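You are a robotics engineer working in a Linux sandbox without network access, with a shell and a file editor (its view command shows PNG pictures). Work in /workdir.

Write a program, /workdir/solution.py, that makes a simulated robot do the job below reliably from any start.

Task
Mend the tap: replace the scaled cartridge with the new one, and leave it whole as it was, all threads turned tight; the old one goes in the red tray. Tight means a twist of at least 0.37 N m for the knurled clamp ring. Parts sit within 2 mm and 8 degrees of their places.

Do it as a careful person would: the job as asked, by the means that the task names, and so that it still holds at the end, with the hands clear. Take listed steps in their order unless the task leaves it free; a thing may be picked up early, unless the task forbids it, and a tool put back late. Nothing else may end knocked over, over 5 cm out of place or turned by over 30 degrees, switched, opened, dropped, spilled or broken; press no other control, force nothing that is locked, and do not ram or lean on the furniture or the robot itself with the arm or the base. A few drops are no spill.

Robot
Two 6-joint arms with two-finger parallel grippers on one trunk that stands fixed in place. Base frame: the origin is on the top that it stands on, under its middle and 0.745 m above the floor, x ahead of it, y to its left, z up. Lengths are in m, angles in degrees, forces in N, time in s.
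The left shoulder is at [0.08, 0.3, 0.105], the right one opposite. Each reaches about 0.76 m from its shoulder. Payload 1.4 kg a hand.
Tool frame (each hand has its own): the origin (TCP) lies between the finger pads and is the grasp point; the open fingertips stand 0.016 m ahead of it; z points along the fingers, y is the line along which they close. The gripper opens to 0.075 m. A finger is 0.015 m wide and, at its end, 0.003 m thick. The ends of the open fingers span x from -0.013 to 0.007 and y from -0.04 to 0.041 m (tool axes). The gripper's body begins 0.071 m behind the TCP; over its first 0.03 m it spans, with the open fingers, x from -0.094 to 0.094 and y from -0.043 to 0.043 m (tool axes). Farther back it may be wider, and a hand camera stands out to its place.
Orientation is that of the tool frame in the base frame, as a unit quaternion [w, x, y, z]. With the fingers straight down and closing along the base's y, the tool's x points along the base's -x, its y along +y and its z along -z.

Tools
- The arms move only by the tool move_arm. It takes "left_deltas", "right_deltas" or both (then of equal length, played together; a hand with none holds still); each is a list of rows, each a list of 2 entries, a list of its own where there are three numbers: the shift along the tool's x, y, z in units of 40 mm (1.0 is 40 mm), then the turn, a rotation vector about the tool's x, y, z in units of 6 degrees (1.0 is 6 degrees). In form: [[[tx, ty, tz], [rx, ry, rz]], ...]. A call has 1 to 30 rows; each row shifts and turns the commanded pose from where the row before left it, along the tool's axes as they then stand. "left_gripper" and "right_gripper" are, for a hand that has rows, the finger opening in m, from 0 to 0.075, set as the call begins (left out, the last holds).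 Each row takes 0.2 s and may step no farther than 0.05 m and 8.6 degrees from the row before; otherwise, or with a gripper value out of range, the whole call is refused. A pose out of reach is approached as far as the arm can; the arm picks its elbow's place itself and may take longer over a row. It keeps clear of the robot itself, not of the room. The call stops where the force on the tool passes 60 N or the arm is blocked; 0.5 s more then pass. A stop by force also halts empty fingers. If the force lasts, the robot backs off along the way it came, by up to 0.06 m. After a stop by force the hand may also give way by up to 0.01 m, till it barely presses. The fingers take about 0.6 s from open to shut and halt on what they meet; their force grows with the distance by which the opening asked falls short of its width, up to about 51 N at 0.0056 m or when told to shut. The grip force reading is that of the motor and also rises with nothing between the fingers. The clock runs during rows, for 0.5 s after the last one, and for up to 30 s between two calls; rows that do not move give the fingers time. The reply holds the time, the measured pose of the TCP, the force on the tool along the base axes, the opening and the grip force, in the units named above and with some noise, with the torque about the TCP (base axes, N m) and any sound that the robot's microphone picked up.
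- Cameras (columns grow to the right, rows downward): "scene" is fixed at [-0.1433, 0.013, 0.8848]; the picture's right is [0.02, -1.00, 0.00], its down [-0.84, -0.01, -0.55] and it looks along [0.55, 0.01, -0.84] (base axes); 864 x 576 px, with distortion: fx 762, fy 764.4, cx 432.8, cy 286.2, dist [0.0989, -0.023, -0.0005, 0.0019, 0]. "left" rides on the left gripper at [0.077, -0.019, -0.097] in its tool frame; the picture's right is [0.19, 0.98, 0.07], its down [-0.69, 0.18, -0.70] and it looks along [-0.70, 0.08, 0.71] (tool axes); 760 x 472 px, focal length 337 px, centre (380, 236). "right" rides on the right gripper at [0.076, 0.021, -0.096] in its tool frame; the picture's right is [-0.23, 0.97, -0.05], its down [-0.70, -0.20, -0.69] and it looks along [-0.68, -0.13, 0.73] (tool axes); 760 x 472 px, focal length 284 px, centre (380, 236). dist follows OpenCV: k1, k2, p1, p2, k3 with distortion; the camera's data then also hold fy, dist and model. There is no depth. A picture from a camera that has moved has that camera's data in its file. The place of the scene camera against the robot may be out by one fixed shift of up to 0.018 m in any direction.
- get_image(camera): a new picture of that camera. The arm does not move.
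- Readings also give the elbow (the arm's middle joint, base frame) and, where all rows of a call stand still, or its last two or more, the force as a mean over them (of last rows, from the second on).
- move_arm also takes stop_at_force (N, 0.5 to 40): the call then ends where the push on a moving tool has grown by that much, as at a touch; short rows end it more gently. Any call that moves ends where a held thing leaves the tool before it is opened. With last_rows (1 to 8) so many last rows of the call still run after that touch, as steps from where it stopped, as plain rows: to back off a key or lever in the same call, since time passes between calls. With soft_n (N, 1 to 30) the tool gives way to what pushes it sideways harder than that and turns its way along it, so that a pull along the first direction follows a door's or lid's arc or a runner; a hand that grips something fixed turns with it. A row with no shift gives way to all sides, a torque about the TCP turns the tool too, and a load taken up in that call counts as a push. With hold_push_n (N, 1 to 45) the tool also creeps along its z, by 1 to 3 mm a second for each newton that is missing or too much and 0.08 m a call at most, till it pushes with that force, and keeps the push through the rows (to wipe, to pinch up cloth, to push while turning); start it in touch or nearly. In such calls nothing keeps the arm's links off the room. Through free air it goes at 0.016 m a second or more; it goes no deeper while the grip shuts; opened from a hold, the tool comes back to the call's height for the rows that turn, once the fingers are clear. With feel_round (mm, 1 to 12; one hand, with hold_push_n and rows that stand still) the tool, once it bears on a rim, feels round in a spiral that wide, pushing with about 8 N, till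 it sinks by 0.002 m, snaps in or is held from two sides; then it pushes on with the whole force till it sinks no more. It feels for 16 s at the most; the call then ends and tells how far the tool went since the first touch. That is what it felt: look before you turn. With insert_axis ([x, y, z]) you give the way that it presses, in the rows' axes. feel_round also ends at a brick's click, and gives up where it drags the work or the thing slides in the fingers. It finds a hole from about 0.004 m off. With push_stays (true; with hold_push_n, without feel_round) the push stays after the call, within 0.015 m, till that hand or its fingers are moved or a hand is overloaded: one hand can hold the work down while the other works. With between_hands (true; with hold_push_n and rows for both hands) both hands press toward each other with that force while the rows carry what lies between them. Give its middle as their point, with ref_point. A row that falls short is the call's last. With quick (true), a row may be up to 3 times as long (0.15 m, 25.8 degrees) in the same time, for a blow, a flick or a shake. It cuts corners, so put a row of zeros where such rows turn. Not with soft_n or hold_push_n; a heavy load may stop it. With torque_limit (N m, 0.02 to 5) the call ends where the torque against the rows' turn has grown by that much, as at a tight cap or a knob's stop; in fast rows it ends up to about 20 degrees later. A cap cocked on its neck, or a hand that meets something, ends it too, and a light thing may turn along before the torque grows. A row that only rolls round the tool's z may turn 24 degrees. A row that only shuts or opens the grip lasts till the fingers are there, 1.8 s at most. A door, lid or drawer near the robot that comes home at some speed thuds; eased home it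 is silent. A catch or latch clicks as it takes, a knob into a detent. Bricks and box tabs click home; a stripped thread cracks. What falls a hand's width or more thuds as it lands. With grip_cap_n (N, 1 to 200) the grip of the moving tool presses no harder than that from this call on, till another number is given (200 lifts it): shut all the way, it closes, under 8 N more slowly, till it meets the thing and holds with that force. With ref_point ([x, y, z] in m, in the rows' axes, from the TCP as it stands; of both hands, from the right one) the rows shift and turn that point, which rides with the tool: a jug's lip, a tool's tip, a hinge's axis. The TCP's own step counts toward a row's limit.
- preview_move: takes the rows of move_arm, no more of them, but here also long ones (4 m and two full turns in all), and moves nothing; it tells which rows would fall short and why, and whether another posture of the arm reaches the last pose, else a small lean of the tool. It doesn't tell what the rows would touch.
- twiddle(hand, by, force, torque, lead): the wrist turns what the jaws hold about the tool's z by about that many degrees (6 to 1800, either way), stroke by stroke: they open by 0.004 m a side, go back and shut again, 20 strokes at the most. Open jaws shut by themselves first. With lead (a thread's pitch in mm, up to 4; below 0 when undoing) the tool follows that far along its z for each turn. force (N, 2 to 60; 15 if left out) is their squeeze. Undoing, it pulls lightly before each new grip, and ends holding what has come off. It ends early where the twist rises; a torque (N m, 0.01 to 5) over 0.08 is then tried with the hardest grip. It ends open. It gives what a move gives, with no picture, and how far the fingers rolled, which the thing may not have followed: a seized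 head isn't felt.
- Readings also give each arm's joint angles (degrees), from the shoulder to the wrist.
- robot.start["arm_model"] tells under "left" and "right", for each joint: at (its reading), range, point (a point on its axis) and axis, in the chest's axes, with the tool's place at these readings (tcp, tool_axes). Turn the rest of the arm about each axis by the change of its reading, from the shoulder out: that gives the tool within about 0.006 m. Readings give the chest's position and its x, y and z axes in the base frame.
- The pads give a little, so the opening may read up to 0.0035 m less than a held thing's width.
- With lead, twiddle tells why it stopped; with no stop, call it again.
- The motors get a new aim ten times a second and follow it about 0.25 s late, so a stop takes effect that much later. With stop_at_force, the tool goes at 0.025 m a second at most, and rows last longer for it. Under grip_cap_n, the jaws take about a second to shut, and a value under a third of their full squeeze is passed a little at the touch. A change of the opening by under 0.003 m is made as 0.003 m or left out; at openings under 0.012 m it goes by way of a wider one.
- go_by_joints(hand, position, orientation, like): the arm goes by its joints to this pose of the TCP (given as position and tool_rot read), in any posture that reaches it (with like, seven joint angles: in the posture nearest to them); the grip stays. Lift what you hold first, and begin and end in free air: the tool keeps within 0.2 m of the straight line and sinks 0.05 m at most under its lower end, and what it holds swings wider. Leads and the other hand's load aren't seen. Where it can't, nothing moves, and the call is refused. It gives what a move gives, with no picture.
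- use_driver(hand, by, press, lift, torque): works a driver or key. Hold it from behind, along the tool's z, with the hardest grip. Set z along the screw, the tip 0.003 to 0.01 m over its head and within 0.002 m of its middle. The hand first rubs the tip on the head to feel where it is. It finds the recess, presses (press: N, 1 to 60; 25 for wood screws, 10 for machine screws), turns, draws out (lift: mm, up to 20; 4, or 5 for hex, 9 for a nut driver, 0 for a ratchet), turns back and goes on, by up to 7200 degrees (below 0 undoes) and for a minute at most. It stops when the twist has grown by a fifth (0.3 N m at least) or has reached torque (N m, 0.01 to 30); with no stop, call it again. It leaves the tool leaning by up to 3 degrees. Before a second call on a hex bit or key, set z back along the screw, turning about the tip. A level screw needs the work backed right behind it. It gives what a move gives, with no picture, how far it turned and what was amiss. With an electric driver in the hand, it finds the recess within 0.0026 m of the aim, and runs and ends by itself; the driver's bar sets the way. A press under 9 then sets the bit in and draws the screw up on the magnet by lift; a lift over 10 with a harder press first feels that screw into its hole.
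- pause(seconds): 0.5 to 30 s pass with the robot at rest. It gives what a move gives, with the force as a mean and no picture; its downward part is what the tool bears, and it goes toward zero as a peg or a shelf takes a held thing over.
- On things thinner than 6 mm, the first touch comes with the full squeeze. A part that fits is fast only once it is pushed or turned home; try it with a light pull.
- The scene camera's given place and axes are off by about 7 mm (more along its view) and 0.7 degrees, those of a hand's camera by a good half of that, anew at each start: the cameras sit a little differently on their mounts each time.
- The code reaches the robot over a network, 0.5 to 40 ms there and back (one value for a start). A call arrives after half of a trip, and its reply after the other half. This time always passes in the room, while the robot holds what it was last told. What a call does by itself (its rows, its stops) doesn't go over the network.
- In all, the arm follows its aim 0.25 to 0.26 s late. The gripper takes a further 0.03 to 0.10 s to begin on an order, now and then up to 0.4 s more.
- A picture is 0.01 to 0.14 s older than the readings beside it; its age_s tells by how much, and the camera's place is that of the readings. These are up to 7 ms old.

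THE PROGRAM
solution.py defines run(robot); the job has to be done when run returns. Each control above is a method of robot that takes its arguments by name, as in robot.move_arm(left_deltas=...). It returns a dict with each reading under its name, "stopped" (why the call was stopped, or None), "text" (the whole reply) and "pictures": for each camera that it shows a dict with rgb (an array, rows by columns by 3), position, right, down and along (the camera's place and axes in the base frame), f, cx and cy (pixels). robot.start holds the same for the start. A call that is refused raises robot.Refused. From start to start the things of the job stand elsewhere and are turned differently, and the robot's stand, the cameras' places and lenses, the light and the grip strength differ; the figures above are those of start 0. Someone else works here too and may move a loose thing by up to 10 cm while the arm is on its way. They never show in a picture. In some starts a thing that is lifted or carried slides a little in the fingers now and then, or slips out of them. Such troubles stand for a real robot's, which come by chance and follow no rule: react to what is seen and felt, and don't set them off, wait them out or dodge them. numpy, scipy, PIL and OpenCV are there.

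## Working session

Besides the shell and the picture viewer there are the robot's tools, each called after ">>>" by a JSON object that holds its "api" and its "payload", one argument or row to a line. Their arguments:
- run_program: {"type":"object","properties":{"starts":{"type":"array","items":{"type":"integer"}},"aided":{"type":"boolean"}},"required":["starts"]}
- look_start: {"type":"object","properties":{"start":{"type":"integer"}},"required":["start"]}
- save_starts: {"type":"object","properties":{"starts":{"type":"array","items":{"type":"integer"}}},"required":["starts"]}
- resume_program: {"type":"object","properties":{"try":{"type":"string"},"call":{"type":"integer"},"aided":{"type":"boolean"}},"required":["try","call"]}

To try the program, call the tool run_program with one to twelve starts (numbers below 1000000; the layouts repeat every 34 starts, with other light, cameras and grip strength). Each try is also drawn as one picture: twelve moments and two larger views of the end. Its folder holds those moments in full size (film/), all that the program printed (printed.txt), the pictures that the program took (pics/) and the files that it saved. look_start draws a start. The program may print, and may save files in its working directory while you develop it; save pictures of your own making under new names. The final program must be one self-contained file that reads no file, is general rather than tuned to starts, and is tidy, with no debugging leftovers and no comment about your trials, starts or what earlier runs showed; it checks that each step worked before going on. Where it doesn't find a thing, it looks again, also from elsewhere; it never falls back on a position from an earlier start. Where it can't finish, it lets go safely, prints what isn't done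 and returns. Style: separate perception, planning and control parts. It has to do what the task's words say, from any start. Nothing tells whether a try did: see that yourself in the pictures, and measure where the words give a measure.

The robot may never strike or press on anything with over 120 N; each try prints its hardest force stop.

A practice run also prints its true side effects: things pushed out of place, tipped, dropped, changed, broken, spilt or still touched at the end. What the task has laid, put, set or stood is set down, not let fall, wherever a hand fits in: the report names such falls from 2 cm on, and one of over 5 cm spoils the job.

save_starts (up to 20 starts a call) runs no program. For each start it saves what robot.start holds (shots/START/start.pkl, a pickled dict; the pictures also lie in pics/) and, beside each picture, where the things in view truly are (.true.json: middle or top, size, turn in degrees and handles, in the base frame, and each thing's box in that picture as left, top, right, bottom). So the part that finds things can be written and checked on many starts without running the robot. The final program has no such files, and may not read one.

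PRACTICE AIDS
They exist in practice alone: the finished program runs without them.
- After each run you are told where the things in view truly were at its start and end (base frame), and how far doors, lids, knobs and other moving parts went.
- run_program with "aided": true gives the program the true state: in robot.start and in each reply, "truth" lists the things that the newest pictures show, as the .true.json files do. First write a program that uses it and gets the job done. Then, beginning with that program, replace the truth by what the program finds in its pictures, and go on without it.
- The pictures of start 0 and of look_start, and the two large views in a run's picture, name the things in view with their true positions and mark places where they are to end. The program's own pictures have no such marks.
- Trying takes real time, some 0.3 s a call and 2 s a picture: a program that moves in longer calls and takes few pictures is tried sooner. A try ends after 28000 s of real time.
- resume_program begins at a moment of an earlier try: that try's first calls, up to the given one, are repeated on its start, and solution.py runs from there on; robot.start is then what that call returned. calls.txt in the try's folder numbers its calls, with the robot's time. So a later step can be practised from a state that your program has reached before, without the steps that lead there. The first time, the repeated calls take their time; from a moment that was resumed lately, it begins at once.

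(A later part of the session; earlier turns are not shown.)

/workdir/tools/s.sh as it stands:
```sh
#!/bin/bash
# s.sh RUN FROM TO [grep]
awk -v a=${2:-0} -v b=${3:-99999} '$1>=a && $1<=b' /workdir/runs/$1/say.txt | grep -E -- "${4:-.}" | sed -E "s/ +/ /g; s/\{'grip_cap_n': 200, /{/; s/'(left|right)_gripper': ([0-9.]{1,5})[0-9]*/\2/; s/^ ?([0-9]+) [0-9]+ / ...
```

```bash
cd /workdir; cp -r src bak/src_ctx10a; for s in 108 109 112 114 115 119 121; do echo == $s; W=140 tools/s.sh 039_start$s 0 2000 | grep -B4 '!!' ; done
```

```text
== 108
126 l 22 [214.2 126.7 132.5] w69.1 g0 F [-2 0 -2] Tz0.05 
127 see l tap 0.55/0.55 n709 d[-0.3 -0.3 -0.3 -0.1 0 0.1] err[12 3 -0 1]
127 see l clamp ring 0.59/0.59 n156 d[0 0.1 -0.6 0.1 0.1 0.0] ontap[0 0 4.0 0.1 0.1 0.0] TRUE[1 -0 4 0 0 -84]
128 l 1 {0.0} [214.5 126.4 132.5] w49.1 g57 F [-0 0 1] Tz-0.02 
129 l 22 {'torque_limit': 0.3} [212.2 124.5 132.4] w49.1 g58 F [0 -2 1] Tz0.02 !! stopped in row 3 (left hand): the torque grew by the amoun
--
147 see l tap 0.59/0.59 n814 d[-0.3 1.2 0 0.1 0 0.2] err[11 4 -1 1]
147 see l clamp ring 0.54/0.54 n215 d[0 -0.1 -1.1 0 0 0.0] held[4.3 0.1 21.1 0 16.0 -0.0] ontap[-2.5 -0.3 53.6 -0.3 0.8 0.0] TRUE[-2 -0 53 0
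147 >park left clamp ring left
147 >set_down left clamp ring _
148 l 19 [229.4 143.7 211.5] w0.0 g40 F [1 -1 -0] Tz0.00 !! stopped in row 4 (left hand): the held thing left the tool; the commanded pose i
149 . go_b l 0 [229.3 143.6 211.5] w0.0 g40 F [0 -2 -0] Tz0.01 
150 . go_b r 0 [231.1 71.7 29.7] w0.0 g40 F [1 1 0] Tz0.00 
150 !! TROUBLE Dropped the clamp ring slipped out of the fingers
--
227 >grasp left new cartridge choose_grip
227 >find_key new cartridge
228 l 11 {0.075} [255.3 318.7 108.7] w74.5 g0 F [1 -0 1] Tz0.01 
229 see l new cartridge False 0.09/0.19 n319 d[0.0 0 0.0 0 0 -0.0] err[-48 12 -2 -1]
229 !! TROUBLE Missing the new cartridge is not where it was
--
300 >hold_tap
301 r 1 [223.1 68.4 20.2] w0.0 g42 F [-1 -2 21] Tz0.05 
301 bear miss [-0.5 -4.0 -8.9 -1.9 0.2 -0.5] 
301 >line_up clamp ring 0
302 l 11 [296.5 247.2 129.1] w0.0 g45 F [0 0 1] Tz-0.01 !! stopped in row 5 (left hand): the held thing left the tool; the commanded pose is
303 . go_b l 0 [296.4 247.2 129.1] w0.0 g44 F [-0 -0 -1] Tz-0.01 
304 . go_b r 0 [226.0 73.5 29.7] w0.0 g42 F [-2 -2 0] Tz-0.04 
304 !! TROUBLE Dropped the clamp ring slipped out of the fingers
--
383 l 21 [204.3 126.3 128.8] w68.6 g0 F [1 -0 2] Tz-0.06 
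384 see l tap 0.56/0.56 n584 d[0.7 0.4 0.2 0.1 -0.1 0.0] err[8 -2 -0 1]
384 see l clamp ring 0.62/0.63 n156 d[-0.1 -0.1 -0.5 -0.1 0 0.0] ontap[0 0 -0.5 -0.1 0 0.0] TRUE[0 1 0 0 0 38]
385 l 1 {'grip_cap_n': 22, 0.0} [205.2 125.8 129.5] w49.1 g17 F [1 -2 0] Tz-0.02 
386 l 22 {'torque_limit': 0.2} [208.9 128.8 128.6] w48.9 g17 F [1 -1 1] Tz-0.26 !! stopped in row 15 (left hand): the torque grew by the amo
== 109
47 l 2 [365.6 104.2 129.6] w55.0 g52 F [-3 2 -2] Tz-0.01 ## heard: pop
47 bear [0 0 7] miss [-0.1 -0.8 9.7 -0.9 -1.3 -0.1] ontap[1.2 0.7 10.2 1.3 -1.1 0.0]
48 l 2 [373.0 100.9 146.0] w46.4 g0 F [-1 0 -1] Tz-0.01 
48 bear [0 0 7] miss [6.8 -3.6 16.8 -1.9 -2.9 0.1] 
48 !! TROUBLE Dropped the dome slipped out of the fingers
48 >recover _
48 >get_clear
49 l 3 [376.2 95.5 151.5] w0.0 g38 F [1 -0 1] Tz-0.02 !! stopped in row 1 (left hand): the held thing left the tool; the commanded pose is n
50 . go_b l 0 [376.4 95.8 151.5] w0.0 g38 F [-1 -0 0] Tz0.01 
51 . go_b r 0 [366.5 58.1 20.3] w0.0 g40 F [-2 -1 0] Tz0.00 
51 !! TROUBLE Stopped stopped in row 1 (left hand): the held thing left the tool; the commanded pose is now the measured one
--
311 l 22 [364.4 103.1 122.8] w68.5 g0 F [-1 2 -1] Tz-0.06 
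312 see l tap 0.57/0.57 n652 d[-0.1 1.7 0.2 0.3 0.1 -0.1] err[4 1 -1 1]
312 see l clamp ring 0.70/0.70 n155 d[0.3 -0.5 -0.4 0 -0.1 -0.0] ontap[0.0 -0.1 -0.7 -0.1 -0.1 -0.0] TRUE[-0 0 0 -0 -0 -132]
313 l 1 {'grip_cap_n': 22, 0.0} [365.3 102.5 122.2] w49.0 g20 F [0 -0 1] Tz-0.03 
314 l 22 {'torque_limit': 0.2} [364.8 104.9 122.0] w49.0 g20 F [-2 3 -1] Tz-0.11 !! stopped in row 9 (left hand): the torque grew by the amo
== 112
14 search scene new cartridge 0.30 [17 327 30 -24 146 75]
14 see s new cartridge 0.57/0.39 n114 d[-0.2 0.1 -0.2 0.6 0.2 -4.7] err[-235 110 36 171]
14 >inspect new cartridge
14 >rest right
14 !! TROUBLE Unreachable no reachable pose to look from
--
199 see l clamp ring 0.67/0.67 n216 d[0.8 -0.6 0.3 -0.3 0.1 -0.1] err[-10 2 0 0]
200 l 2 [266.3 317.0 18.9] w74.8 g0 F [0 0 0] Tz-0.02 
200 >close_on left clamp ring _
201 l 1 {0.0} [266.2 317.3 18.9] w49.2 g51 F [0 1 3] Tz0.00 
202 l 3 [265.4 317.1 43.5] w0.0 g37 F [0 0 -1] Tz0.05 !! stopped in row 3 (left hand): the held thing left the tool; the commanded pose is n
203 . go_b l 0 [265.5 317.1 43.5] w0.0 g37 F [-0 0 0] Tz0.03 
204 . go_b r 0 [263.7 3.3 33.9] w0.0 g38 F [1 -0 -1] Tz0.03 
204 !! TROUBLE Dropped the clamp ring slipped out of the fingers
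--
291 l 22 [260.8 37.9 125.5] w68.8 g0 F [2 -1 0] Tz-0.05 
292 see l tap 0.53/0.52 n603 d[-0.7 2.3 0.5 0.5 0.2 -0.2] err[-7 -0 1 1]
292 see l clamp ring 0.64/0.65 n156 d[0.1 -0.7 -0.7 -0.1 -0.2 -0.1] ontap[0.0 -0.1 -1.1 -0.3 -0.1 -0.0] TRUE[-1 -0 1 0 0 89]
293 l 1 {'grip_cap_n': 22, 0.0} [261.7 38.3 124.5] w49.6 g20 F [0 -0 -1] Tz0.00 
294 l 22 {'torque_limit': 0.2} [263.4 39.8 125.7] w49.6 g19 F [0 2 -0] Tz-0.28 !! stopped in row 10 (left hand): the torque grew by the amou
== 114
52 l 1 [303.2 141.5 124.8] w55.4 g60 F [-0 1 -9] Tz-0.01 
52 bear [0 0 10] miss [0.3 -0.8 0.4 -0.2 -0.2 -0.0] ontap[1.2 -0.5 1.1 0.1 -0.3 -0.0]
53 l 2 [304.5 142.2 137.1] w55.4 g60 F [-3 1 -3] Tz0.03 ## heard: pop
53 bear [0 0 13] miss [1.2 0.1 12.3 -0.6 -0.5 0.1] ontap[1.3 1.0 13.6 0.2 -0.7 -0.0]
54 l 2 [321.1 131.1 166.5] w0.0 g41 F [0 -0 -0] Tz0.02 !! stopped in row 2 (left hand): the held thing left the tool; the commanded pose is 
55 . go_b l 0 [321.1 131.1 166.6] w0.0 g42 F [0 -0 -0] Tz0.03 
56 . go_b r 0 [311.9 91.2 34.3] w0.0 g46 F [0 -0 0] Tz0.00 
56 bear [0 0 12] miss [13.6 -8.8 32.5 -4.3 -6.6 -0.2] 
56 !! TROUBLE Dropped the dome slipped out of the fingers
--
279 l 22 [305.0 139.0 128.6] w68.6 g0 F [-2 2 -1] Tz-0.06 
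280 see l tap 0.55/0.55 n548 d[0 1.3 -0.1 0.3 0.1 -0.1] err[7 1 3 -0]
280 see l clamp ring 0.67/0.68 n155 d[0.2 -0.5 -0.5 -0.2 -0.2 -0.1] ontap[0.1 -0.1 -0.9 -0.3 -0.2 0.0] TRUE[-1 1 0 0 0 65]
281 l 1 {'grip_cap_n': 22, 0.0} [305.3 138.8 128.5] w49.4 g18 F [-0 -0 -0] Tz-0.03 
282 l 22 {'torque_limit': 0.2} [303.1 141.4 127.6] w49.0 g18 F [-2 1 -0] Tz-0.11 !! stopped in row 11 (left hand): the torque grew by the am
--
359 >hold_tap
360 r 1 [307.5 89.8 25.6] w0.0 g40 F [0 -1 22] Tz0.01 
360 bear miss [-3.3 -3.9 -8.1 -1.8 1.2 -0.2] 
360 >line_up lever 0
361 l 12 [390.0 285.8 130.2] w0.0 g43 F [-1 0 -0] Tz-0.02 !! stopped in row 4 (left hand): the held thing left the tool; the commanded pose 
362 . go_b l 0 [390.0 286.0 130.3] w0.0 g43 F [0 -0 -1] Tz0.01 
363 . go_b r 0 [309.4 94.2 34.5] w0.0 g41 F [-3 -2 -1] Tz-0.02 
363 !! TROUBLE Dropped the lever slipped out of the fingers
== 115
195 l 20 {0.075} [140.2 117.6 61.4] w74.8 g0 F [1 -0 1] Tz-0.03 
196 see l clamp ring 0.63/0.64 n218 d[1.9 1.4 0 0 -0.4 -0.1] err[6 8 -1 0]
197 l 3 {0.074} [127.3 107.1 31.1] w74.8 g0 F [0 2 -0] Tz-0.03 
198 see l clamp ring False 0.10/0.19 n219 d[0 0 0 0.0 0 -0.0] err[26 46 -1 -0]
198 !! TROUBLE Missing the clamp ring is not where it was
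--
290 l 22 [314.6 100.5 127.6] w68.8 g0 F [1 -2 2] Tz0.02 
291 see l tap 0.57/0.56 n615 d[-0.6 -0.4 -0.1 0 0.1 -0.1] err[3 -5 0 -1]
291 see l clamp ring 0.69/0.70 n157 d[0 -0.1 -0.2 -0.1 -0.2 0.0] ontap[0.0 0 -0.3 -0.1 -0.2 -0.0] TRUE[1 0 1 -0 -0 -130]
292 l 1 {'grip_cap_n': 22, 0.0} [313.7 100.9 127.4] w49.0 g17 F [-3 2 -1] Tz-0.06 
293 l 22 {'torque_limit': 0.2} [312.3 103.2 126.9] w49.0 g18 F [-0 0 1] Tz-0.29 !! stopped in row 10 (left hand): the torque grew by the amo
== 119
105 see l clamp ring 0.55/0.55 n208 d[0.3 -0.5 -0.6 -0.1 0.3 0.0] held[4.6 0.1 20.5 -0.3 15.9 -0.0] ontap[-1.7 -1.7 52.4 0 0.7 -0.0] TRUE[-3
105 >park left clamp ring left
105 >set_down left clamp ring _
106 l 14 [226.3 57.7 199.7] w49.2 g58 F [3 -2 2] Tz-0.05 
107 !! REFUSED go_by_joints it found no way there; nothing moved
108 . go_b r 0 [357.2 187.8 49.3] w0.0 g44 F [-2 -2 0] Tz0.02 
108 !! TROUBLE Stopped a pose was out of reach
--
193 see l new cartridge 0.40/0.62 n349 d[-0.4 0.8 -3.1 -16.5 7.7 -0.2] ontap[-0.4 0.5 26.4 -16.3 7.8 -1.3] TRUE[4 9 21 0 0 -3]
194 see r tap 0.43/0.43 n570 d[0.2 -1.0 0 -0.2 -0.1 0.0] err[-20 0 2 -0]
194 see r new cartridge None n0 d[0.0 0 0 0 0 0.0] ontap[-0.4 0.5 26.3 -16.3 7.8 -1.3] TRUE[4 8 21 0 0 -3]
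194 >confirm_seated new cartridge
194 !! TROUBLE Trouble the new cartridge does not sit in its place
--
333 l 22 [358.0 211.2 134.5] w68.4 g0 F [-1 1 -2] Tz-0.03 
334 see l tap 0.60/0.61 n352 d[-0.1 -0.4 -0.1 0 0.1 -0.2] err[-21 -0 2 -1]
334 see l clamp ring 0.62/0.62 n154 d[0.1 -0.2 -0.5 0 -0.1 -0.0] ontap[0.0 0 -0.3 0 -0.1 0.0] TRUE[0 0 0 0 0 -23]
335 l 1 {'grip_cap_n': 22, 0.0} [358.2 211.5 134.6] w49.6 g17 F [0 -0 -0] Tz0.01 
336 l 22 {'torque_limit': 0.2} [358.1 217.5 138.0] w48.8 g17 F [1 1 2] Tz-0.19 !! stopped in row 10 (left hand): the torque grew by the amou
== 121
189 >close_on left clamp ring _
190 l 1 {0.0} [236.8 334.8 18.0] w49.0 g53 F [-1 1 1] Tz0.00 
191 l 3 [233.9 334.8 41.0] w49.2 g0 F [0 -0 -1] Tz0.01 
191 >hold_tap
192 r 1 [195.7 14.7 50.7] w0.0 g41 F [-0 -0 2] Tz0.05 !! stopped in row 1 (left hand): the held thing left the tool; the commanded pose is n
193 . go_b l 0 [235.6 334.8 42.4] w0.0 g40 F [0 0 0] Tz0.01 
194 . go_b r 0 [197.1 11.9 46.5] w0.0 g40 F [2 0 -1] Tz0.01 
194 bear miss [-0.3 0.8 0.7 0.4 0.7 -0.2] 
194 !! TROUBLE Dropped the clamp ring slipped out of the fingers
--
275 l 22 [204.4 59.6 129.4] w68.8 g0 F [-1 0 1] Tz0.00 
276 see l tap 0.54/0.54 n603 d[0 1.9 0.4 0.3 0 0.1] err[-0 -6 0 -1]
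276 see l clamp ring 0.64/0.65 n155 d[-0.1 0 -0.5 -0.2 -0.2 0.0] ontap[0 0 -0.4 -0.2 -0.1 0.0] TRUE[-0 -0 0 0 0 57]
277 l 1 {'grip_cap_n': 22, 0.0} [204.2 59.0 129.9] w49.2 g21 F [-0 1 -0] Tz-0.02 
278 l 22 {'torque_limit': 0.2} [204.4 61.3 128.9] w49.0 g20 F [-0 -0 0] Tz-0.19 !! stopped in row 11 (left hand): the torque grew by the amo
```

View /workdir/runs/039_start109/film.png

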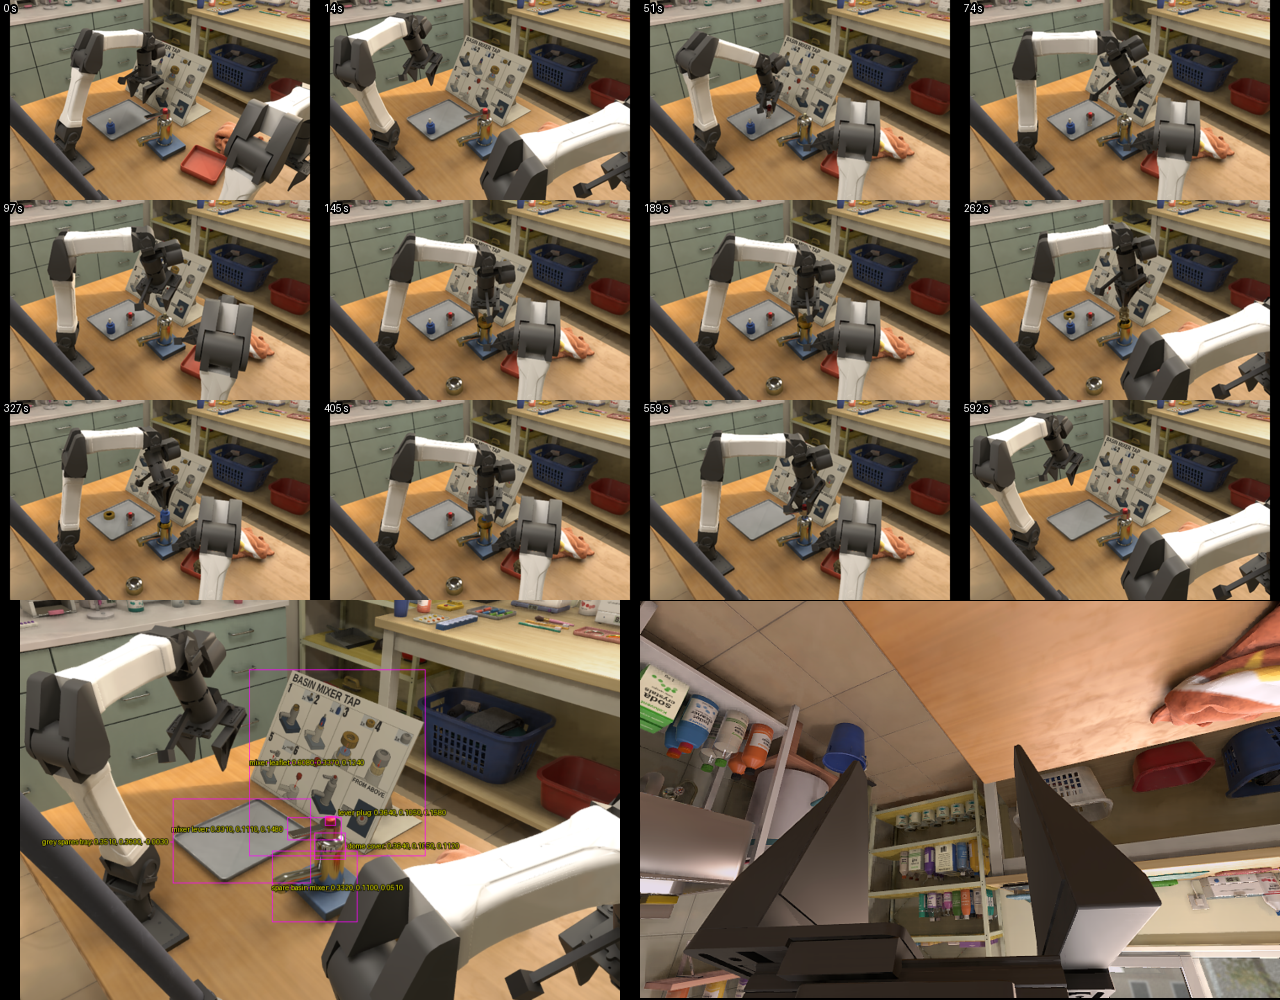

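```bash
cd /workdir && W=170 tools/s.sh 039_start109 398 2000 | tail -12; echo; W=170 tools/s.sh 039_start119 104 122; echo; W=170 tools/s.sh 039_start119 160 200
```

```text
401 r 13 {0.075} [289.7 -387.8 196.2] w75.0 g0 F [-1 -1 -1] Tz-0.03 
402 l 10 {0.075} [295.0 386.2 201.5] w75.0 g0 F [2 -0 3] Tz0.00 
403 r 9 {0.075} [358.1 -101.0 99.3] w75.0 g0 F [0 -1 2] Tz0.04 
404 see r red tray 0.60/0.60 n188 d[-2.0 -1.1 -1.8 -0.2 0.4 -0.0] err[5 1 -2 1]
404 see r old cartridge 0.53/0.53 n326 d[-0.5 1.9 1.2 0.1 0.2 -0.3] err[6 -0 -2 1]
404 >discard old cartridge
404 >take_off old cartridge
404 >withdraw
404 >rest left
404 >rest right
405 r 9 {0.075} [291.8 -385.8 198.5] w75.0 g0 F [2 1 2] Tz-0.05 
405 END cpu 84

104 l 12 [358.3 219.3 190.1] w49.2 g58 F [-0 1 -2] Tz0.04 
105 see l tap 0.54/0.55 n516 d[-0.1 0.8 0.5 0.1 0 0.1] err[-19 2 -1 0]
105 see l clamp ring 0.55/0.55 n208 d[0.3 -0.5 -0.6 -0.1 0.3 0.0] held[4.6 0.1 20.5 -0.3 15.9 -0.0] ontap[-1.7 -1.7 52.4 0 0.7 -0.0] TRUE[-3 -3 53 -0 -0 -169]
105 >park left clamp ring left
105 >set_down left clamp ring _
106 l 14 [226.3 57.7 199.7] w49.2 g58 F [3 -2 2] Tz-0.05 
107 !! REFUSED go_by_joints it found no way there; nothing moved
108 . go_b r 0 [357.2 187.8 49.3] w0.0 g44 F [-2 -2 0] Tz0.02 
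108 !! TROUBLE Stopped a pose was out of reach
108 >recover _
108 >get_clear
108 >put_aside clamp ring
108 >take_off clamp ring
108 >park left clamp ring left
108 >set_down left clamp ring _
109 l 5 [145.5 45.2 76.0] w49.2 g58 F [1 -1 -0] Tz-0.03 
110 see l grey tray None n0 d[0.0 0 0 0.0 0 -0.0] err[-24 6 -2 -1]
110 see l clamp ring 0.54/0.54 n208 d[0.0 0 0 -0.1 0 -0.0] held[4.6 0.1 20.5 -0.3 15.9 -0.0]
111 l 4 [145.6 44.4 34.3] w49.2 g58 F [0 0 -0] Tz0.00 
112 l 4 [146.2 44.3 28.9] w49.2 g58 F [-1 2 4] Tz0.06 
112 bear miss [1.6 -1.3 7.1 -0.4 -0.2 -0.2] 
113 l 1 [146.9 44.6 29.3] w49.2 g58 F [-1 1 0] Tz-0.01 
114 l 1 {0.069} [146.9 44.6 29.3] w69.2 g0 F [0 1 -0] Tz0.04 
115 l 3 [148.3 42.4 54.3] w69.2 g0 F [-1 0 -2] Tz0.03 
116 l 3 {0.075} [136.0 59.1 75.8] w75.2 g0 F [0 -0 -1] Tz-0.03 
117 see l clamp ring 0.63/0.63 n215 d[-0.8 2.0 3.0 0.7 0.5 0.0] err[-21 -1 -1 -0]
117 >attempt discard old cartridge
117 >discard old cartridge
117 >take_off old cartridge
117 >hold_tap
118 r 12 [354.0 184.2 37.9] w0.0 g44 F [0 1 22] Tz0.07 
118 bear miss [-5.0 -5.1 -10.7 -1.8 1.5 0.2] 
118 >is_on_thread old cartridge
118 >grasp left old cartridge grip_to_remove
119 l 13 {0.075} [338.3 199.4 210.0] w75.2 g0 F [-2 -0 -1] Tz0.02 
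120 see l tap 0.59/0.59 n629 d[0.1 1.2 -0.2 0.1 0.1 -0.2] err[-19 2 -0 0]
121 l 4 {0.033} [358.7 214.1 179.7] w33.6 g0 F [-0 -0 0] Tz0.06 
122 see l tap 0.56/0.56 n601 d[-0.7 -0.3 -0.6 0 0.2 -0.2] err[-19 2 -0 0]

160 r 6 [356.8 183.4 57.9] w0.0 g40 F [-2 -2 2] Tz0.03 
161 see r tap 0.49/0.49 n674 d[-0.8 -0.1 1.0 0 0.2 -0.0] err[-20 1 1 -0]
162 r 7 [357.3 189.4 49.6] w0.0 g41 F [0 1 1] Tz0.03 
162 bear miss [2.2 1.8 9.9 1.3 -0.7 -0.0] 
163 r 12 [353.1 186.9 38.0] w0.0 g40 F [0 -0 22] Tz0.05 
163 bear miss [-4.8 -3.7 -11.1 -1.7 1.5 -0.1] 
163 >line_up new cartridge 0
164 l 11 [357.8 218.9 211.0] w8.0 g58 F [2 -0 0] Tz-0.08 
165 see l tap 0.72/0.72 n199 d[1.6 1.4 0.3 0.3 -0.1 0.2] err[-20 1 1 -0]
165 see l new cartridge 0.64/0.64 n284 d[-0.2 -0.1 0.5 0.1 0.2 -0.3] held[23.6 0.2 63.0 -0.2 22.1 -0.0] ontap[-3.8 0.5 50.6 0.2 0 -0.5] TRUE[-4 -0 51 0 0 -0]
166 see r tap 0.44/0.44 n568 d[0.5 -7.5 -11.7 -2.0 -0.5 0.1] err[-20 1 1 -0]
166 see r new cartridge None n0 d[0.0 0 0 0 0 -0.0] held[23.6 0.2 63.0 -0.2 22.1 -0.0] ontap[-3.8 0.5 50.6 0.2 0 -0.5] TRUE[-4 -0 51 0 0 -0]
167 l 1 [358.7 216.8 206.7] w8.0 g58 F [0 0 2] Tz-0.02 
168 l 1 [359.8 216.8 198.8] w8.0 g58 F [-2 0 -3] Tz-0.02 
169 see l tap 0.73/0.73 n243 d[-0.4 0.2 0 0.1 0.1 0.1] err[-20 1 1 -0]
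169 see l new cartridge 0.63/0.63 n284 d[0 -0.1 0.1 0 0 0.0] held[23.7 0.2 62.9 -0.2 22.1 -0.0] ontap[-0.8 1.0 38.5 -0.2 -0.2 0.1] TRUE[-1 0 39 0 0 -0]
170 see r tap 0.43/0.44 n568 d[0.1 -0.3 -0.9 -0.1 -0.1 -0.0] err[-20 1 1 -0]
170 see r new cartridge 0.64/0.51 n76 d[-0.6 1.2 -3.6 1.0 0.3 0.1] held[23.4 0.3 63.7 -0.3 21.5 -0.1] ontap[-0.9 2.2 35.6 0.5 0.2 0.2] TRUE[-1 0 39 0 0 -0]
171 l 1 [358.9 216.7 201.9] w8.0 g58 F [-3 0 -3] Tz0.05 
172 see l tap 0.73/0.73 n246 d[0.2 0.6 -0.3 0.1 0 0.1] err[-20 1 1 -0]
172 see l new cartridge 0.63/0.63 n284 d[0.0 -0.2 0.2 -0.1 0 -0.0] held[23.5 0.3 63.5 -0.3 21.6 -0.1] ontap[-0.7 0.5 39.2 0 -0.1 0.0] TRUE[-0 -1 42 0 0 -0]
173 see r tap 0.44/0.45 n569 d[0.2 -0.8 -0.4 -0.2 0 -0.0] err[-20 1 1 -0]
173 see r new cartridge 0.59/0.48 n75 d[0 1.4 -3.7 0.5 0.4 0.1] held[23.3 0.4 63.9 -0.4 21.3 -0.1] ontap[-0.6 1.4 36.4 0.3 0.2 0.1] TRUE[-0 -1 42 0 0 -0]
174 l 1 [358.0 215.7 203.6] w8.0 g58 F [-1 1 -2] Tz0.02 
175 l 1 [359.1 216.1 203.6] w8.0 g58 F [1 0 -0] Tz0.02 
175 >start_on new cartridge 0
176 l 4 [355.9 216.3 193.0] w8.0 g58 F [1 -1 2] Tz0.03 
176 bear miss [-3.1 0.6 -3.1 0.2 0.8 -0.0] ontap[-2.6 -2.7 28.6 -0.5 0.6 -0.0]
176 >push_home new cartridge
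177 l 3 [355.1 216.3 192.2] w8.0 g58 F [2 0 7] Tz-0.01 
177 bear miss [-0.6 -0.1 4.2 -0.3 -0.3 -0.1] ontap[-2.5 -3.3 27.8 -0.4 0.1 -0.1]
178 l 9 [354.8 216.0 191.3] w8.0 g58 F [-2 0 8] Tz-0.06 
178 bear miss [-0.9 -0.4 4.3 -0.2 -0.3 -0.6] ontap[-2.5 -3.8 27.1 -0.4 0.2 -0.6]
179 l 10 [354.6 215.1 190.4] w8.0 g58 F [-2 2 14] Tz-0.04 
179 bear miss [-1.1 -1.3 4.3 -0.3 -0.3 -0.8] ontap[-1.8 -4.4 26.2 -0.4 0.1 -0.8]
180 l 10 [354.4 215.5 189.7] w8.0 g58 F [-2 0 16] Tz-0.08 
180 bear miss [-1.4 -0.9 4.6 -0.4 -0.2 -0.6] ontap[-2.2 -4.5 25.6 -0.5 0.1 -0.7]
181 l 10 [354.0 215.2 188.8] w8.0 g58 F [-1 -1 19] Tz-0.06 
181 bear miss [-1.8 -1.2 4.4 -0.3 -0.1 -0.8] ontap[-2.3 -5.1 24.9 -0.6 0.3 -0.8]
182 l 10 [353.3 215.0 184.5] w8.0 g58 F [-1 -0 22] Tz-0.03 
182 bear miss [-2.8 -1.3 1.0 -0.2 0.6 -1.1] ontap[-3.1 -6.5 21.0 -1.1 0.7 -1.1]
183 l 1 [353.1 215.6 183.8] w8.0 g58 F [-0 -0 23] Tz-0.03 
183 bear miss [-2.8 -0.8 4.4 -0.2 0.3 -0.7] ontap[-3.6 -6.1 20.3 -0.9 0.6 -0.7]
184 l 10 [351.6 215.2 182.9] w8.0 g58 F [-2 -1 28] Tz-0.04 
184 bear miss [-4.3 -1.2 4.4 -0.2 0.2 -0.9] ontap[-3.9 -7.5 19.5 -0.8 0.4 -0.9]
185 l 10 [351.5 215.5 181.7] w8.4 g58 F [-1 0 30] Tz-0.05 
185 bear miss [-4.5 -0.9 4.2 -0.2 0.4 -0.8] ontap[-4.4 -7.7 18.5 -1.0 0.6 -0.8]
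186 l 10 [351.4 215.2 181.2] w8.4 g59 F [-2 -1 36] Tz-0.03 
186 bear miss [-4.5 -1.2 4.8 0 0.5 -1.3] ontap[-4.4 -7.8 18.1 -0.9 0.8 -1.3]
187 l 10 [351.4 215.0 180.3] w8.4 g58 F [-3 0 38] Tz0.00 
187 bear miss [-4.6 -1.4 4.4 -0.1 0.5 -1.2] ontap[-4.3 -7.9 17.2 -0.9 0.8 -1.2]
187 >let_go_on_tap new cartridge
188 l 4 [355.2 216.9 192.7] w8.4 g58 F [1 -1 7] Tz0.00 
189 l 1 [355.4 217.5 193.5] w8.0 g58 F [-1 -0 -3] Tz0.02 
190 l 1 {0.028} [355.6 217.5 193.5] w28.0 g0 F [0 -1 -0] Tz0.03 
191 l 3 [355.6 218.4 218.5] w28.0 g0 F [-1 1 -1] Tz-0.05 
192 l 4 {0.075} [332.3 205.8 240.1] w75.2 g0 F [-1 1 -3] Tz-0.04 
193 see l tap 0.73/0.73 n240 d[1.3 1.2 -0.6 0.1 0 -0.1] err[-20 0 1 -0]
193 see l new cartridge 0.40/0.62 n349 d[-0.4 0.8 -3.1 -16.5 7.7 -0.2] ontap[-0.4 0.5 26.4 -16.3 7.8 -1.3] TRUE[4 9 21 0 0 -3]
194 see r tap 0.43/0.43 n570 d[0.2 -1.0 0 -0.2 -0.1 0.0] err[-20 0 2 -0]
194 see r new cartridge None n0 d[0.0 0 0 0 0 0.0] ontap[-0.4 0.5 26.3 -16.3 7.8 -1.3] TRUE[4 8 21 0 0 -3]
194 >confirm_seated new cartridge
194 !! TROUBLE Trouble the new cartridge does not sit in its place
194 >recover _
194 >get_clear
194 >push_on new cartridge
194 >put_on new cartridge
194 >put_aside new cartridge
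194 >take_off new cartridge
194 >hold_tap
195 r 1 [354.1 186.2 38.0] w0.0 g40 F [2 4 22] Tz0.02 
195 bear miss [-3.5 -4.0 -11.2 -1.7 1.4 -0.3] 
195 >is_on_thread new cartridge
195 >grasp left new cartridge grip_anyhow
196 l 6 {0.075} [365.7 219.9 189.8] w75.2 g0 F [-0 1 -0] Tz0.06 
197 see l new cartridge 0.55/0.55 n330 d[-0.9 -1.6 -0.8 -0.8 0 0.1] ontap[-0.4 0.4 26.5 -16.8 7.7 -1.3] TRUE[4 8 21 0 0 -3]
198 l 3 {0.061} [368.8 219.7 159.3] w60.8 g0 F [1 -0 1] Tz0.05 
199 see l new cartridge 0.58/0.58 n346 d[-0.7 -1.1 0.4 -0.2 0 0.1] ontap[-0.4 0.3 26.7 -16.9 7.7 -1.3] TRUE[4 8 21 0 0 -3]
200 l 2 [369.0 219.5 142.9] w60.8 g0 F [1 -1 0] Tz-0.02 
200 >close_on left new cartridge _
```

```bash
cd /workdir && W=150 tools/s.sh 039_start112 0 26; grep -n -A6 '^106\b' runs/039_start119/calls.txt | cut -c1-400 | head
```

```text
0 >attempt survey
0 >survey
3 search scene tap 0.41 [244 28 0 -0 -0 -90]
3 see s tap 0.49/0.49 n1050 d[-36.1 17.6 -35.4 -0.1 -0.4 -0.0] err[-14 4 2 1]
3 search scene grey tray 0.74 [284 268 -8 0 0 94]
3 see s grey tray 0.80/0.80 n336 d[3.2 0.4 -0.1 0 0 0.0] err[-17 2 1 0]
3 search scene red tray 0.31 [313 -141 -8 0 0 16]
3 see s red tray 0.58/0.58 n132 d[-4.4 2.1 0 0 0.0 -0.2] err[-12 -1 1 2]
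3 >rest right left
4 r 5 {0.075} [297.1 -385.7 199.5] w75.0 g0 F [-2 0 -2] Tz-0.06 
5 l 5 {0.075} [295.9 386.0 199.0] w75.0 g0 F [2 2 4] Tz0.06 
6 >rest right left
7 see s tap False 0.03/0.10 n279 d[0 0 0.0 0 0 0.0] err[-13 4 2 1]
7 see s grey tray 0.41/0.39 n263 d[6.1 0.1 -0.3 0 0 -0.8] err[-17 7 1 -1]
7 see s red tray 0.82/0.82 n162 d[0.1 -0.3 0 0 0.0 -0.6] err[-11 -2 1 2]
7 search scene leaflet 0.40 [538 301 -8 -0 -0 -90]
7 see s leaflet 0.48/0.48 n661 d[10.2 -12.7 3.4 0.2 0.1 -0.0] err[-7 12 1 -0]
7 see s tap False 0.03/0.04 n285 d[0.0 0 0.0 0 0.0 0.0] err[-12 3 1 1]
7 search scene new cartridge 0.09 [169 322 -4 0 0 89]
8 l 10 {0.075} [169.9 165.7 204.2] w75.0 g0 F [-0 -0 -0] Tz0.05 
9 see l tap 0.54/0.54 n1027 d[26.8 10.1 14.9 1.3 -2.2 -2.6] err[-5 -3 1 -0]
9 see l grey tray 0.79/0.79 n117 d[0.4 0.2 -0.1 0 0.0 0.2] err[-9 1 0 -1]
9 see l red tray 0.84/0.84 n192 d[-0.8 1.5 -1.4 0.3 0 -1.0] err[-5 -6 1 1]
9 see l leaflet 0.68/0.68 n255 d[3.8 -3.6 3.0 0.4 0.2 0.3] err[-5 -0 1 -0]
10 r 11 {0.075} [213.1 -67.0 224.1] w75.0 g0 F [1 -1 0] Tz0.01 
11 see r tap 0.53/0.53 n960 d[-9.8 0.2 1.7 -2.4 1.8 -1.9] err[-4 -4 2 0]
11 see r grey tray 0.86/0.86 n211 d[-1.8 -4.2 -1.1 0.1 0.2 -0.3] err[-7 -1 1 -0]
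11 see r red tray 0.87/0.87 n39 d[-0.9 -0.3 -0.5 0.1 0 -0.1] err[-5 -6 1 1]
11 see r leaflet 0.65/0.64 n331 d[2.9 1.1 2.1 0.2 0.1 -0.4] err[-3 1 2 -0]
11 >seek new cartridge _ 1
11 >rest right left
12 r 12 {0.075} [299.3 -386.4 201.4] w75.0 g0 F [1 0 -1] Tz-0.03 
13 l 9 {0.075} [308.5 383.0 204.1] w75.0 g0 F [-2 -1 -3] Tz0.00 
14 see s tap False 0.03/0.04 n271 d[0.0 0 0 0 0 -0.0] err[-6 -3 1 1]
14 see s grey tray 0.44/0.48 n256 d[0.9 0.1 -0.1 0 0 -0.2] err[-10 -1 1 -1]
14 see s red tray 0.76/0.76 n186 d[0.1 -0.2 -0.1 0 0.0 -0.1] err[-6 -6 1 1]
14 see s leaflet 0.49/0.48 n661 d[1.3 -0.8 2.0 0.1 0 -0.1] err[-4 1 2 -0]
14 search scene new cartridge 0.30 [17 327 30 -24 146 75]
14 see s new cartridge 0.57/0.39 n114 d[-0.2 0.1 -0.2 0.6 0.2 -4.7] err[-235 110 36 171]
14 >inspect new cartridge
14 >rest right
14 !! TROUBLE Unreachable no reachable pose to look from
14 >rest right left
15 l 11 {0.075} [270.2 235.1 212.3] w75.0 g0 F [-1 1 -2] Tz0.04 
16 see l tap 0.58/0.58 n902 d[1.2 -0.9 0.3 0.2 -0.3 -0.4] err[-7 -3 1 1]
16 see l grey tray 0.73/0.74 n129 d[0.9 -1.8 0 0 0 0.3] err[-10 1 0 -0]
16 see l red tray 0.81/0.81 n107 d[0.1 0 -0.3 0 0.0 -0.2] err[-7 -5 0 1]
16 see l leaflet 0.73/0.73 n232 d[-1.3 -0.5 3.9 0.5 0.2 0.2] err[-3 0 1 0]
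16 search left new cartridge 0.65 [246 219 -4 0 0 -26]
16 see l new cartridge 0.66/0.67 n296 d[0.5 -2.9 -2.7 -0.4 -0.4 0.1] err[-9 0 -1 1]
16 >inspect new cartridge
16 >rest right
17 l 8 {0.075} [272.0 223.8 96.1] w75.0 g0 F [0 1 1] Tz-0.02 
18 see l tap 0.48/0.48 n613 d[-0.6 -1.1 0.4 -0.3 -0.5 0.3] err[-8 -2 1 1]
18 see l grey tray 0.79/0.79 n171 d[1.4 0.2 0.3 0 0 -0.0] err[-12 1 0 0]
18 see l red tray None n0 d[0.0 0 0.0 0 0 -0.0] err[-7 -4 0 1]
18 see l leaflet 0.77/0.77 n99 d[-0.3 -0.8 1.8 0.2 0.1 -0.1] err[-5 3 2 0]
18 search left new cartridge 0.65 [242 219 -4 0 0 -25]
18 see l new cartridge 0.68/0.68 n333 d[0.2 0.1 0.2 0.1 0 0.3] err[-10 1 1 1]
19 l 9 {0.075} [253.4 252.7 96.9] w75.0 g0 F [0 -2 -1] Tz0.06 
20 see l tap 0.57/0.57 n623 d[0.3 1.8 1.8 0 -0.2 0.1] err[-8 -3 2 1]
20 see l grey tray 0.92/0.94 n127 d[0.5 0.7 -0.6 0.1 0.1 0.4] err[-11 2 1 0]
20 see l red tray 0.82/0.82 n73 d[-0.1 0.1 -0.4 0.1 0 -0.1] err[-7 -4 1 1]
20 see l leaflet 0.75/0.75 n209 d[-0.9 -1.1 2.3 0.3 0.1 0.1] err[-6 3 2 0]
20 search left new cartridge 0.69 [241 218 -4 0 0 63]
20 see l new cartridge 0.69/0.68 n300 d[0.0 -0.9 -0.7 -0.2 0.2 1.8] err[-10 0 1 90]
20 >attempt put_aside lever
20 >put_aside lever
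20 >take_off lever
20 >hold_tap
21 r 11 {0.0} [251.4 -55.8 95.8] w0.0 g39 F [-2 -1 -1] Tz-0.04 
22 see r tap 0.48/0.49 n832 d[-4.2 -3.1 0.5 -0.5 0.4 0.5] err[-7 -2 1 1]
23 r 6 [258.0 -8.7 39.8] w0.0 g39 F [-2 -1 2] Tz-0.01 
24 see r tap 0.41/0.41 n556 d[-1.4 -0.3 1.8 0.2 0.4 0.1] err[-7 -2 1 1]
25 r 6 [261.9 -0.4 33.3] w0.0 g40 F [-2 -2 4] Tz0.02 
25 bear miss [1.9 1.5 9.5 1.4 -0.4 0.3] 
26 r 9 [258.7 -4.5 22.9] w0.0 g40 F [1 1 21] Tz0.02 
26 bear miss [-2.8 -4.9 -10.2 -1.8 0.8 -0.4] 
26 >is_on_thread lever
26 >grasp left lever grip_to_remove
106:106 186.1 s move_arm
107-107 186.9 s go_by_joints
108-108 188.9 s move_arm
109-109 188.9 s get_image
110-110 190.5 s move_arm
111-111 191.8 s move_arm
112-112 192.5 s move_arm
```

```bash
cd /workdir && cat tools/debug.py | head -90; grep -n '^106 \|^107 \|^109 ' runs/039_start119/say.txt | cut -c1-600
```

```text
import pickle, time, traceback, base64, zlib, functools
class D:
    drops=0; calls=0; clock=0; depth=0; out=None; truth=None; job=None; looks=None; cpu=0; fits=[]
def say(*a):
    D.out.write('%4d %5.0f '%(D.calls,D.clock)+'  '*D.depth+' '.join(str(x) for x in a)+'\n'); D.out.flush()
class Proxy:
    def __init__(s,robot,start): s.r=robot; s.Refused=robot.Refused; s.start=start
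    def __getattr__(s,name):
        def call(**k):
            h=D.job and D.job.world.held_by(D.job.world.left)
            if DROPS and h and 'left_deltas' in k and 'left_gripper' not in k and D.drops<DROPS[1] and h.name.split()[0] in DROPS[2]:
                by=[f.name for f in traceback.extract_stack()]
                if not {'push_home','let_go_on_tap','touch_down','release','start_on'}&set(by) and not ('pull_off' in by and D.job.rise_of(h)<0.004) and D.rng.random()<DROPS[0]*(1+len(k['left_deltas'])/4):
                    D.drops+=1; n=D.rng.integers(1,len(k['left_deltas'])+1); still=[[[0,0,0],[0,0,0]]]
                    call0(left_deltas=k['left_deltas'][:n]); say('!! TEST DROP',h.name,[b for b in by if hasattr(Job,b)][-2:])
                    call0(left_deltas=still*2,left_gripper=0.075); r=call0(left_deltas=still,left_gripper=0.0)
                    return dict(r,stopped='test drop')
            return call0(**k)
        def call0(**k):
            D.calls+=1
            try: r=getattr(s.r,name)(**k)
            except s.r.Refused as e:
                say('!! REFUSED',name,str(e)[:200]); raise
            D.clock=r.get('clock',D.clock)
            if r.get('truth'): D.truth=r['truth']
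            if name=='get_image':
                c=k['camera']; p=dict(r['pictures'][c]); p['png']=cv2.imencode('.png',np.asarray(p.pop('rgb'),np.uint8))[1]
                pickle.dump(dict(call=D.calls,cam=c,pic=p,state=snapshot(D.job.world),truth=r.get('truth')),D.looks); D.looks.flush()
            else:
                side=k.get('hand') or ('left' if 'left_deltas' in k else 'right')
                odd=[l for l in r['text'].split('\n') if l.strip() and not l.startswith(('clock','left','right','chest'))]
                say('.',name[:4],side[0],len(k.get(side+'_deltas',[])),{a:b for a,b in k.items() if a not in ('hand','position','orientation','like') and 'deltas' not in a} or '',
                    f1(np.array(r[side+'_position'])*1000),'w%.1f'%(r[side+'_gripper_width']*1000),'g%.0f'%r[side+'_finger_force'],'F',f1(r[side+'_wrist_force'],0),'Tz%.2f'%r[side+'_wrist_torque'][2],
                    ('!! '+str(r['stopped'])) if r['stopped'] else '',('## '+' | '.join(odd)[:250]) if odd else '')
            return r
        return call
def nm(a):
    return getattr(a,'name',None) or getattr(a,'side',None) or getattr(a,'__name__',None) or ('%.4g'%a if isinstance(a,(int,float)) else a if isinstance(a,str) else '_')
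def dump():
    j=D.job
    pickle.dump(dict(world=snapshot(j.world),start=D.start,arms=[{k:v for k,v in vars(a).items() if isinstance(v,(np.ndarray,float,int,bool))} for a in j.arms],
       job={k:v for k,v in vars(j).items() if isinstance(v,(str,float,int,bool,type(None),np.ndarray,set))},calls=D.calls),open('state_%d.pkl'%D.calls,'wb'))
def traced(cls,name):
    f=getattr(cls,name)
    @functools.wraps(f)
    def g(self,*a,**k):
        if name in ('attempt','screw_on_ring','line_up','start_on','twist_ring','fetch','recover'): dump()
        say('>'+name,*[nm(x) for x in a]); D.depth+=1
        try: return f(self,*a,**k)
        except Trouble as e:
            if not getattr(e,'said',0): say('!! TROUBLE',type(e).__name__,e); e.said=1
            raise
        finally: D.depth-=1
    setattr(cls,name,g)
for c_ in Job.__mro__[:-1]:
    for n_,f_ in list(vars(c_).items()):
        if callable(f_) and not n_.startswith('_') and n_ not in ('view','look','rise_of','over_seat','ring_grip','ring_arc','steps','travel','look_from_both_sides','hand_direction','press_tap','outlooks','close_ups'): traced(c_,n_)
_best_fit=best_fit
def best_fit(*a,**k):
    f=_best_fit(*a,**k); D.fits=D.fits[-3:]+[f]; return f
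_follow=View.follow
def follow(self,thing,*a,**k):
    w=self.world; D.fits=[]; cam=[n for n,c in w.cameras.items() if c is self.camera][0]; before=thing.within(self.camera)
    r=_follow(self,thing,*a,**k); extra=''
    if thing.parent in w.hands: extra+=' held'+six(thing.pose@turn(z=bearing(-inverse(thing.pose)[:3,0]))@turn(y=np.pi))
    if thing is not w.tap and w.known(w.tap) and length(thing.within(w.tap)[:2,3])<0.02:
        extra+=' ontap'+six(shift(z=-thing.model.seat)@thing.within(w.tap)@turn(z=0 if thing.model.period else -heading(thing.within(w.tap))))
        A,B=true_place(D.truth,'tap'),true_place(D.truth,thing.name)
        if A is not None and B is not None: extra+=' TRUE'+six(shift(z=-thing.model.seat)@inverse(A)@B,0)
    else:
        B=true_place(D.truth,thing.name)
        if B is not None and thing.parent not in w.hands: extra+=' err'+f1(np.r_[(thing.position-B[:3,3])*1000,wrap(heading(thing.place)-heading(B),thing.model.period or 1e-9)/DEG],0)
    say('see',cam[0],thing.name,r,'/'.join('%.2f'%f.support for f in D.fits),'n%d'%(D.fits[0].count if D.fits else 0),'d'+six(inverse(before)@thing.within(self.camera)),extra); return r
View.follow=follow
_search=View.search
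def search(self,thing,*a,**k):
    r=_search(self,thing,*a,**k); say('search',[n for n,c in self.world.cameras.items() if c is self.camera][0],thing.name,'%.2f'%r[0],six(r[1],0) if r[1] is not None else ''); return r
View.search=search
_key=View.key_scores
def key_scores(self,part,h):
    s=_key(self,part,h); b=h[np.argmax(s)]; B=true_place(D.truth,part.name)
    say('key %.0f'%(b/DEG),'%.1f'%s.max(),'next %.1f'%s[np.abs(wrap(h-b))>25*DEG].max(),'true %.0f'%(heading(B)/DEG%360) if B is not None else ''); return s
View.key_scores=key_scores
_bear=Arm.bear
def bear(self,way,*a,**k):
    try: return _bear(self,way,*a,**k)
    finally:
        w=self.world; h=w.held_by(self.hand)
        say('  bear',f1(k['force'],0) if 'force' in k else '','miss',six(pose(matrix=self.hand.place[:3,:3])@inverse(self.chain.forward(way[-1]))@self.chain.forward(self.hand.joints)@pose(matrix=self.hand.place[:3,:3].T)),
            ('ontap'+six(shift(z=-h.model.seat)@h.within(w.tap)@turn(z=0 if h.model.period else -heading(h.within(w.tap))))) if h and length(h.within(w.tap)[:2,3])<0.02 else '')
```

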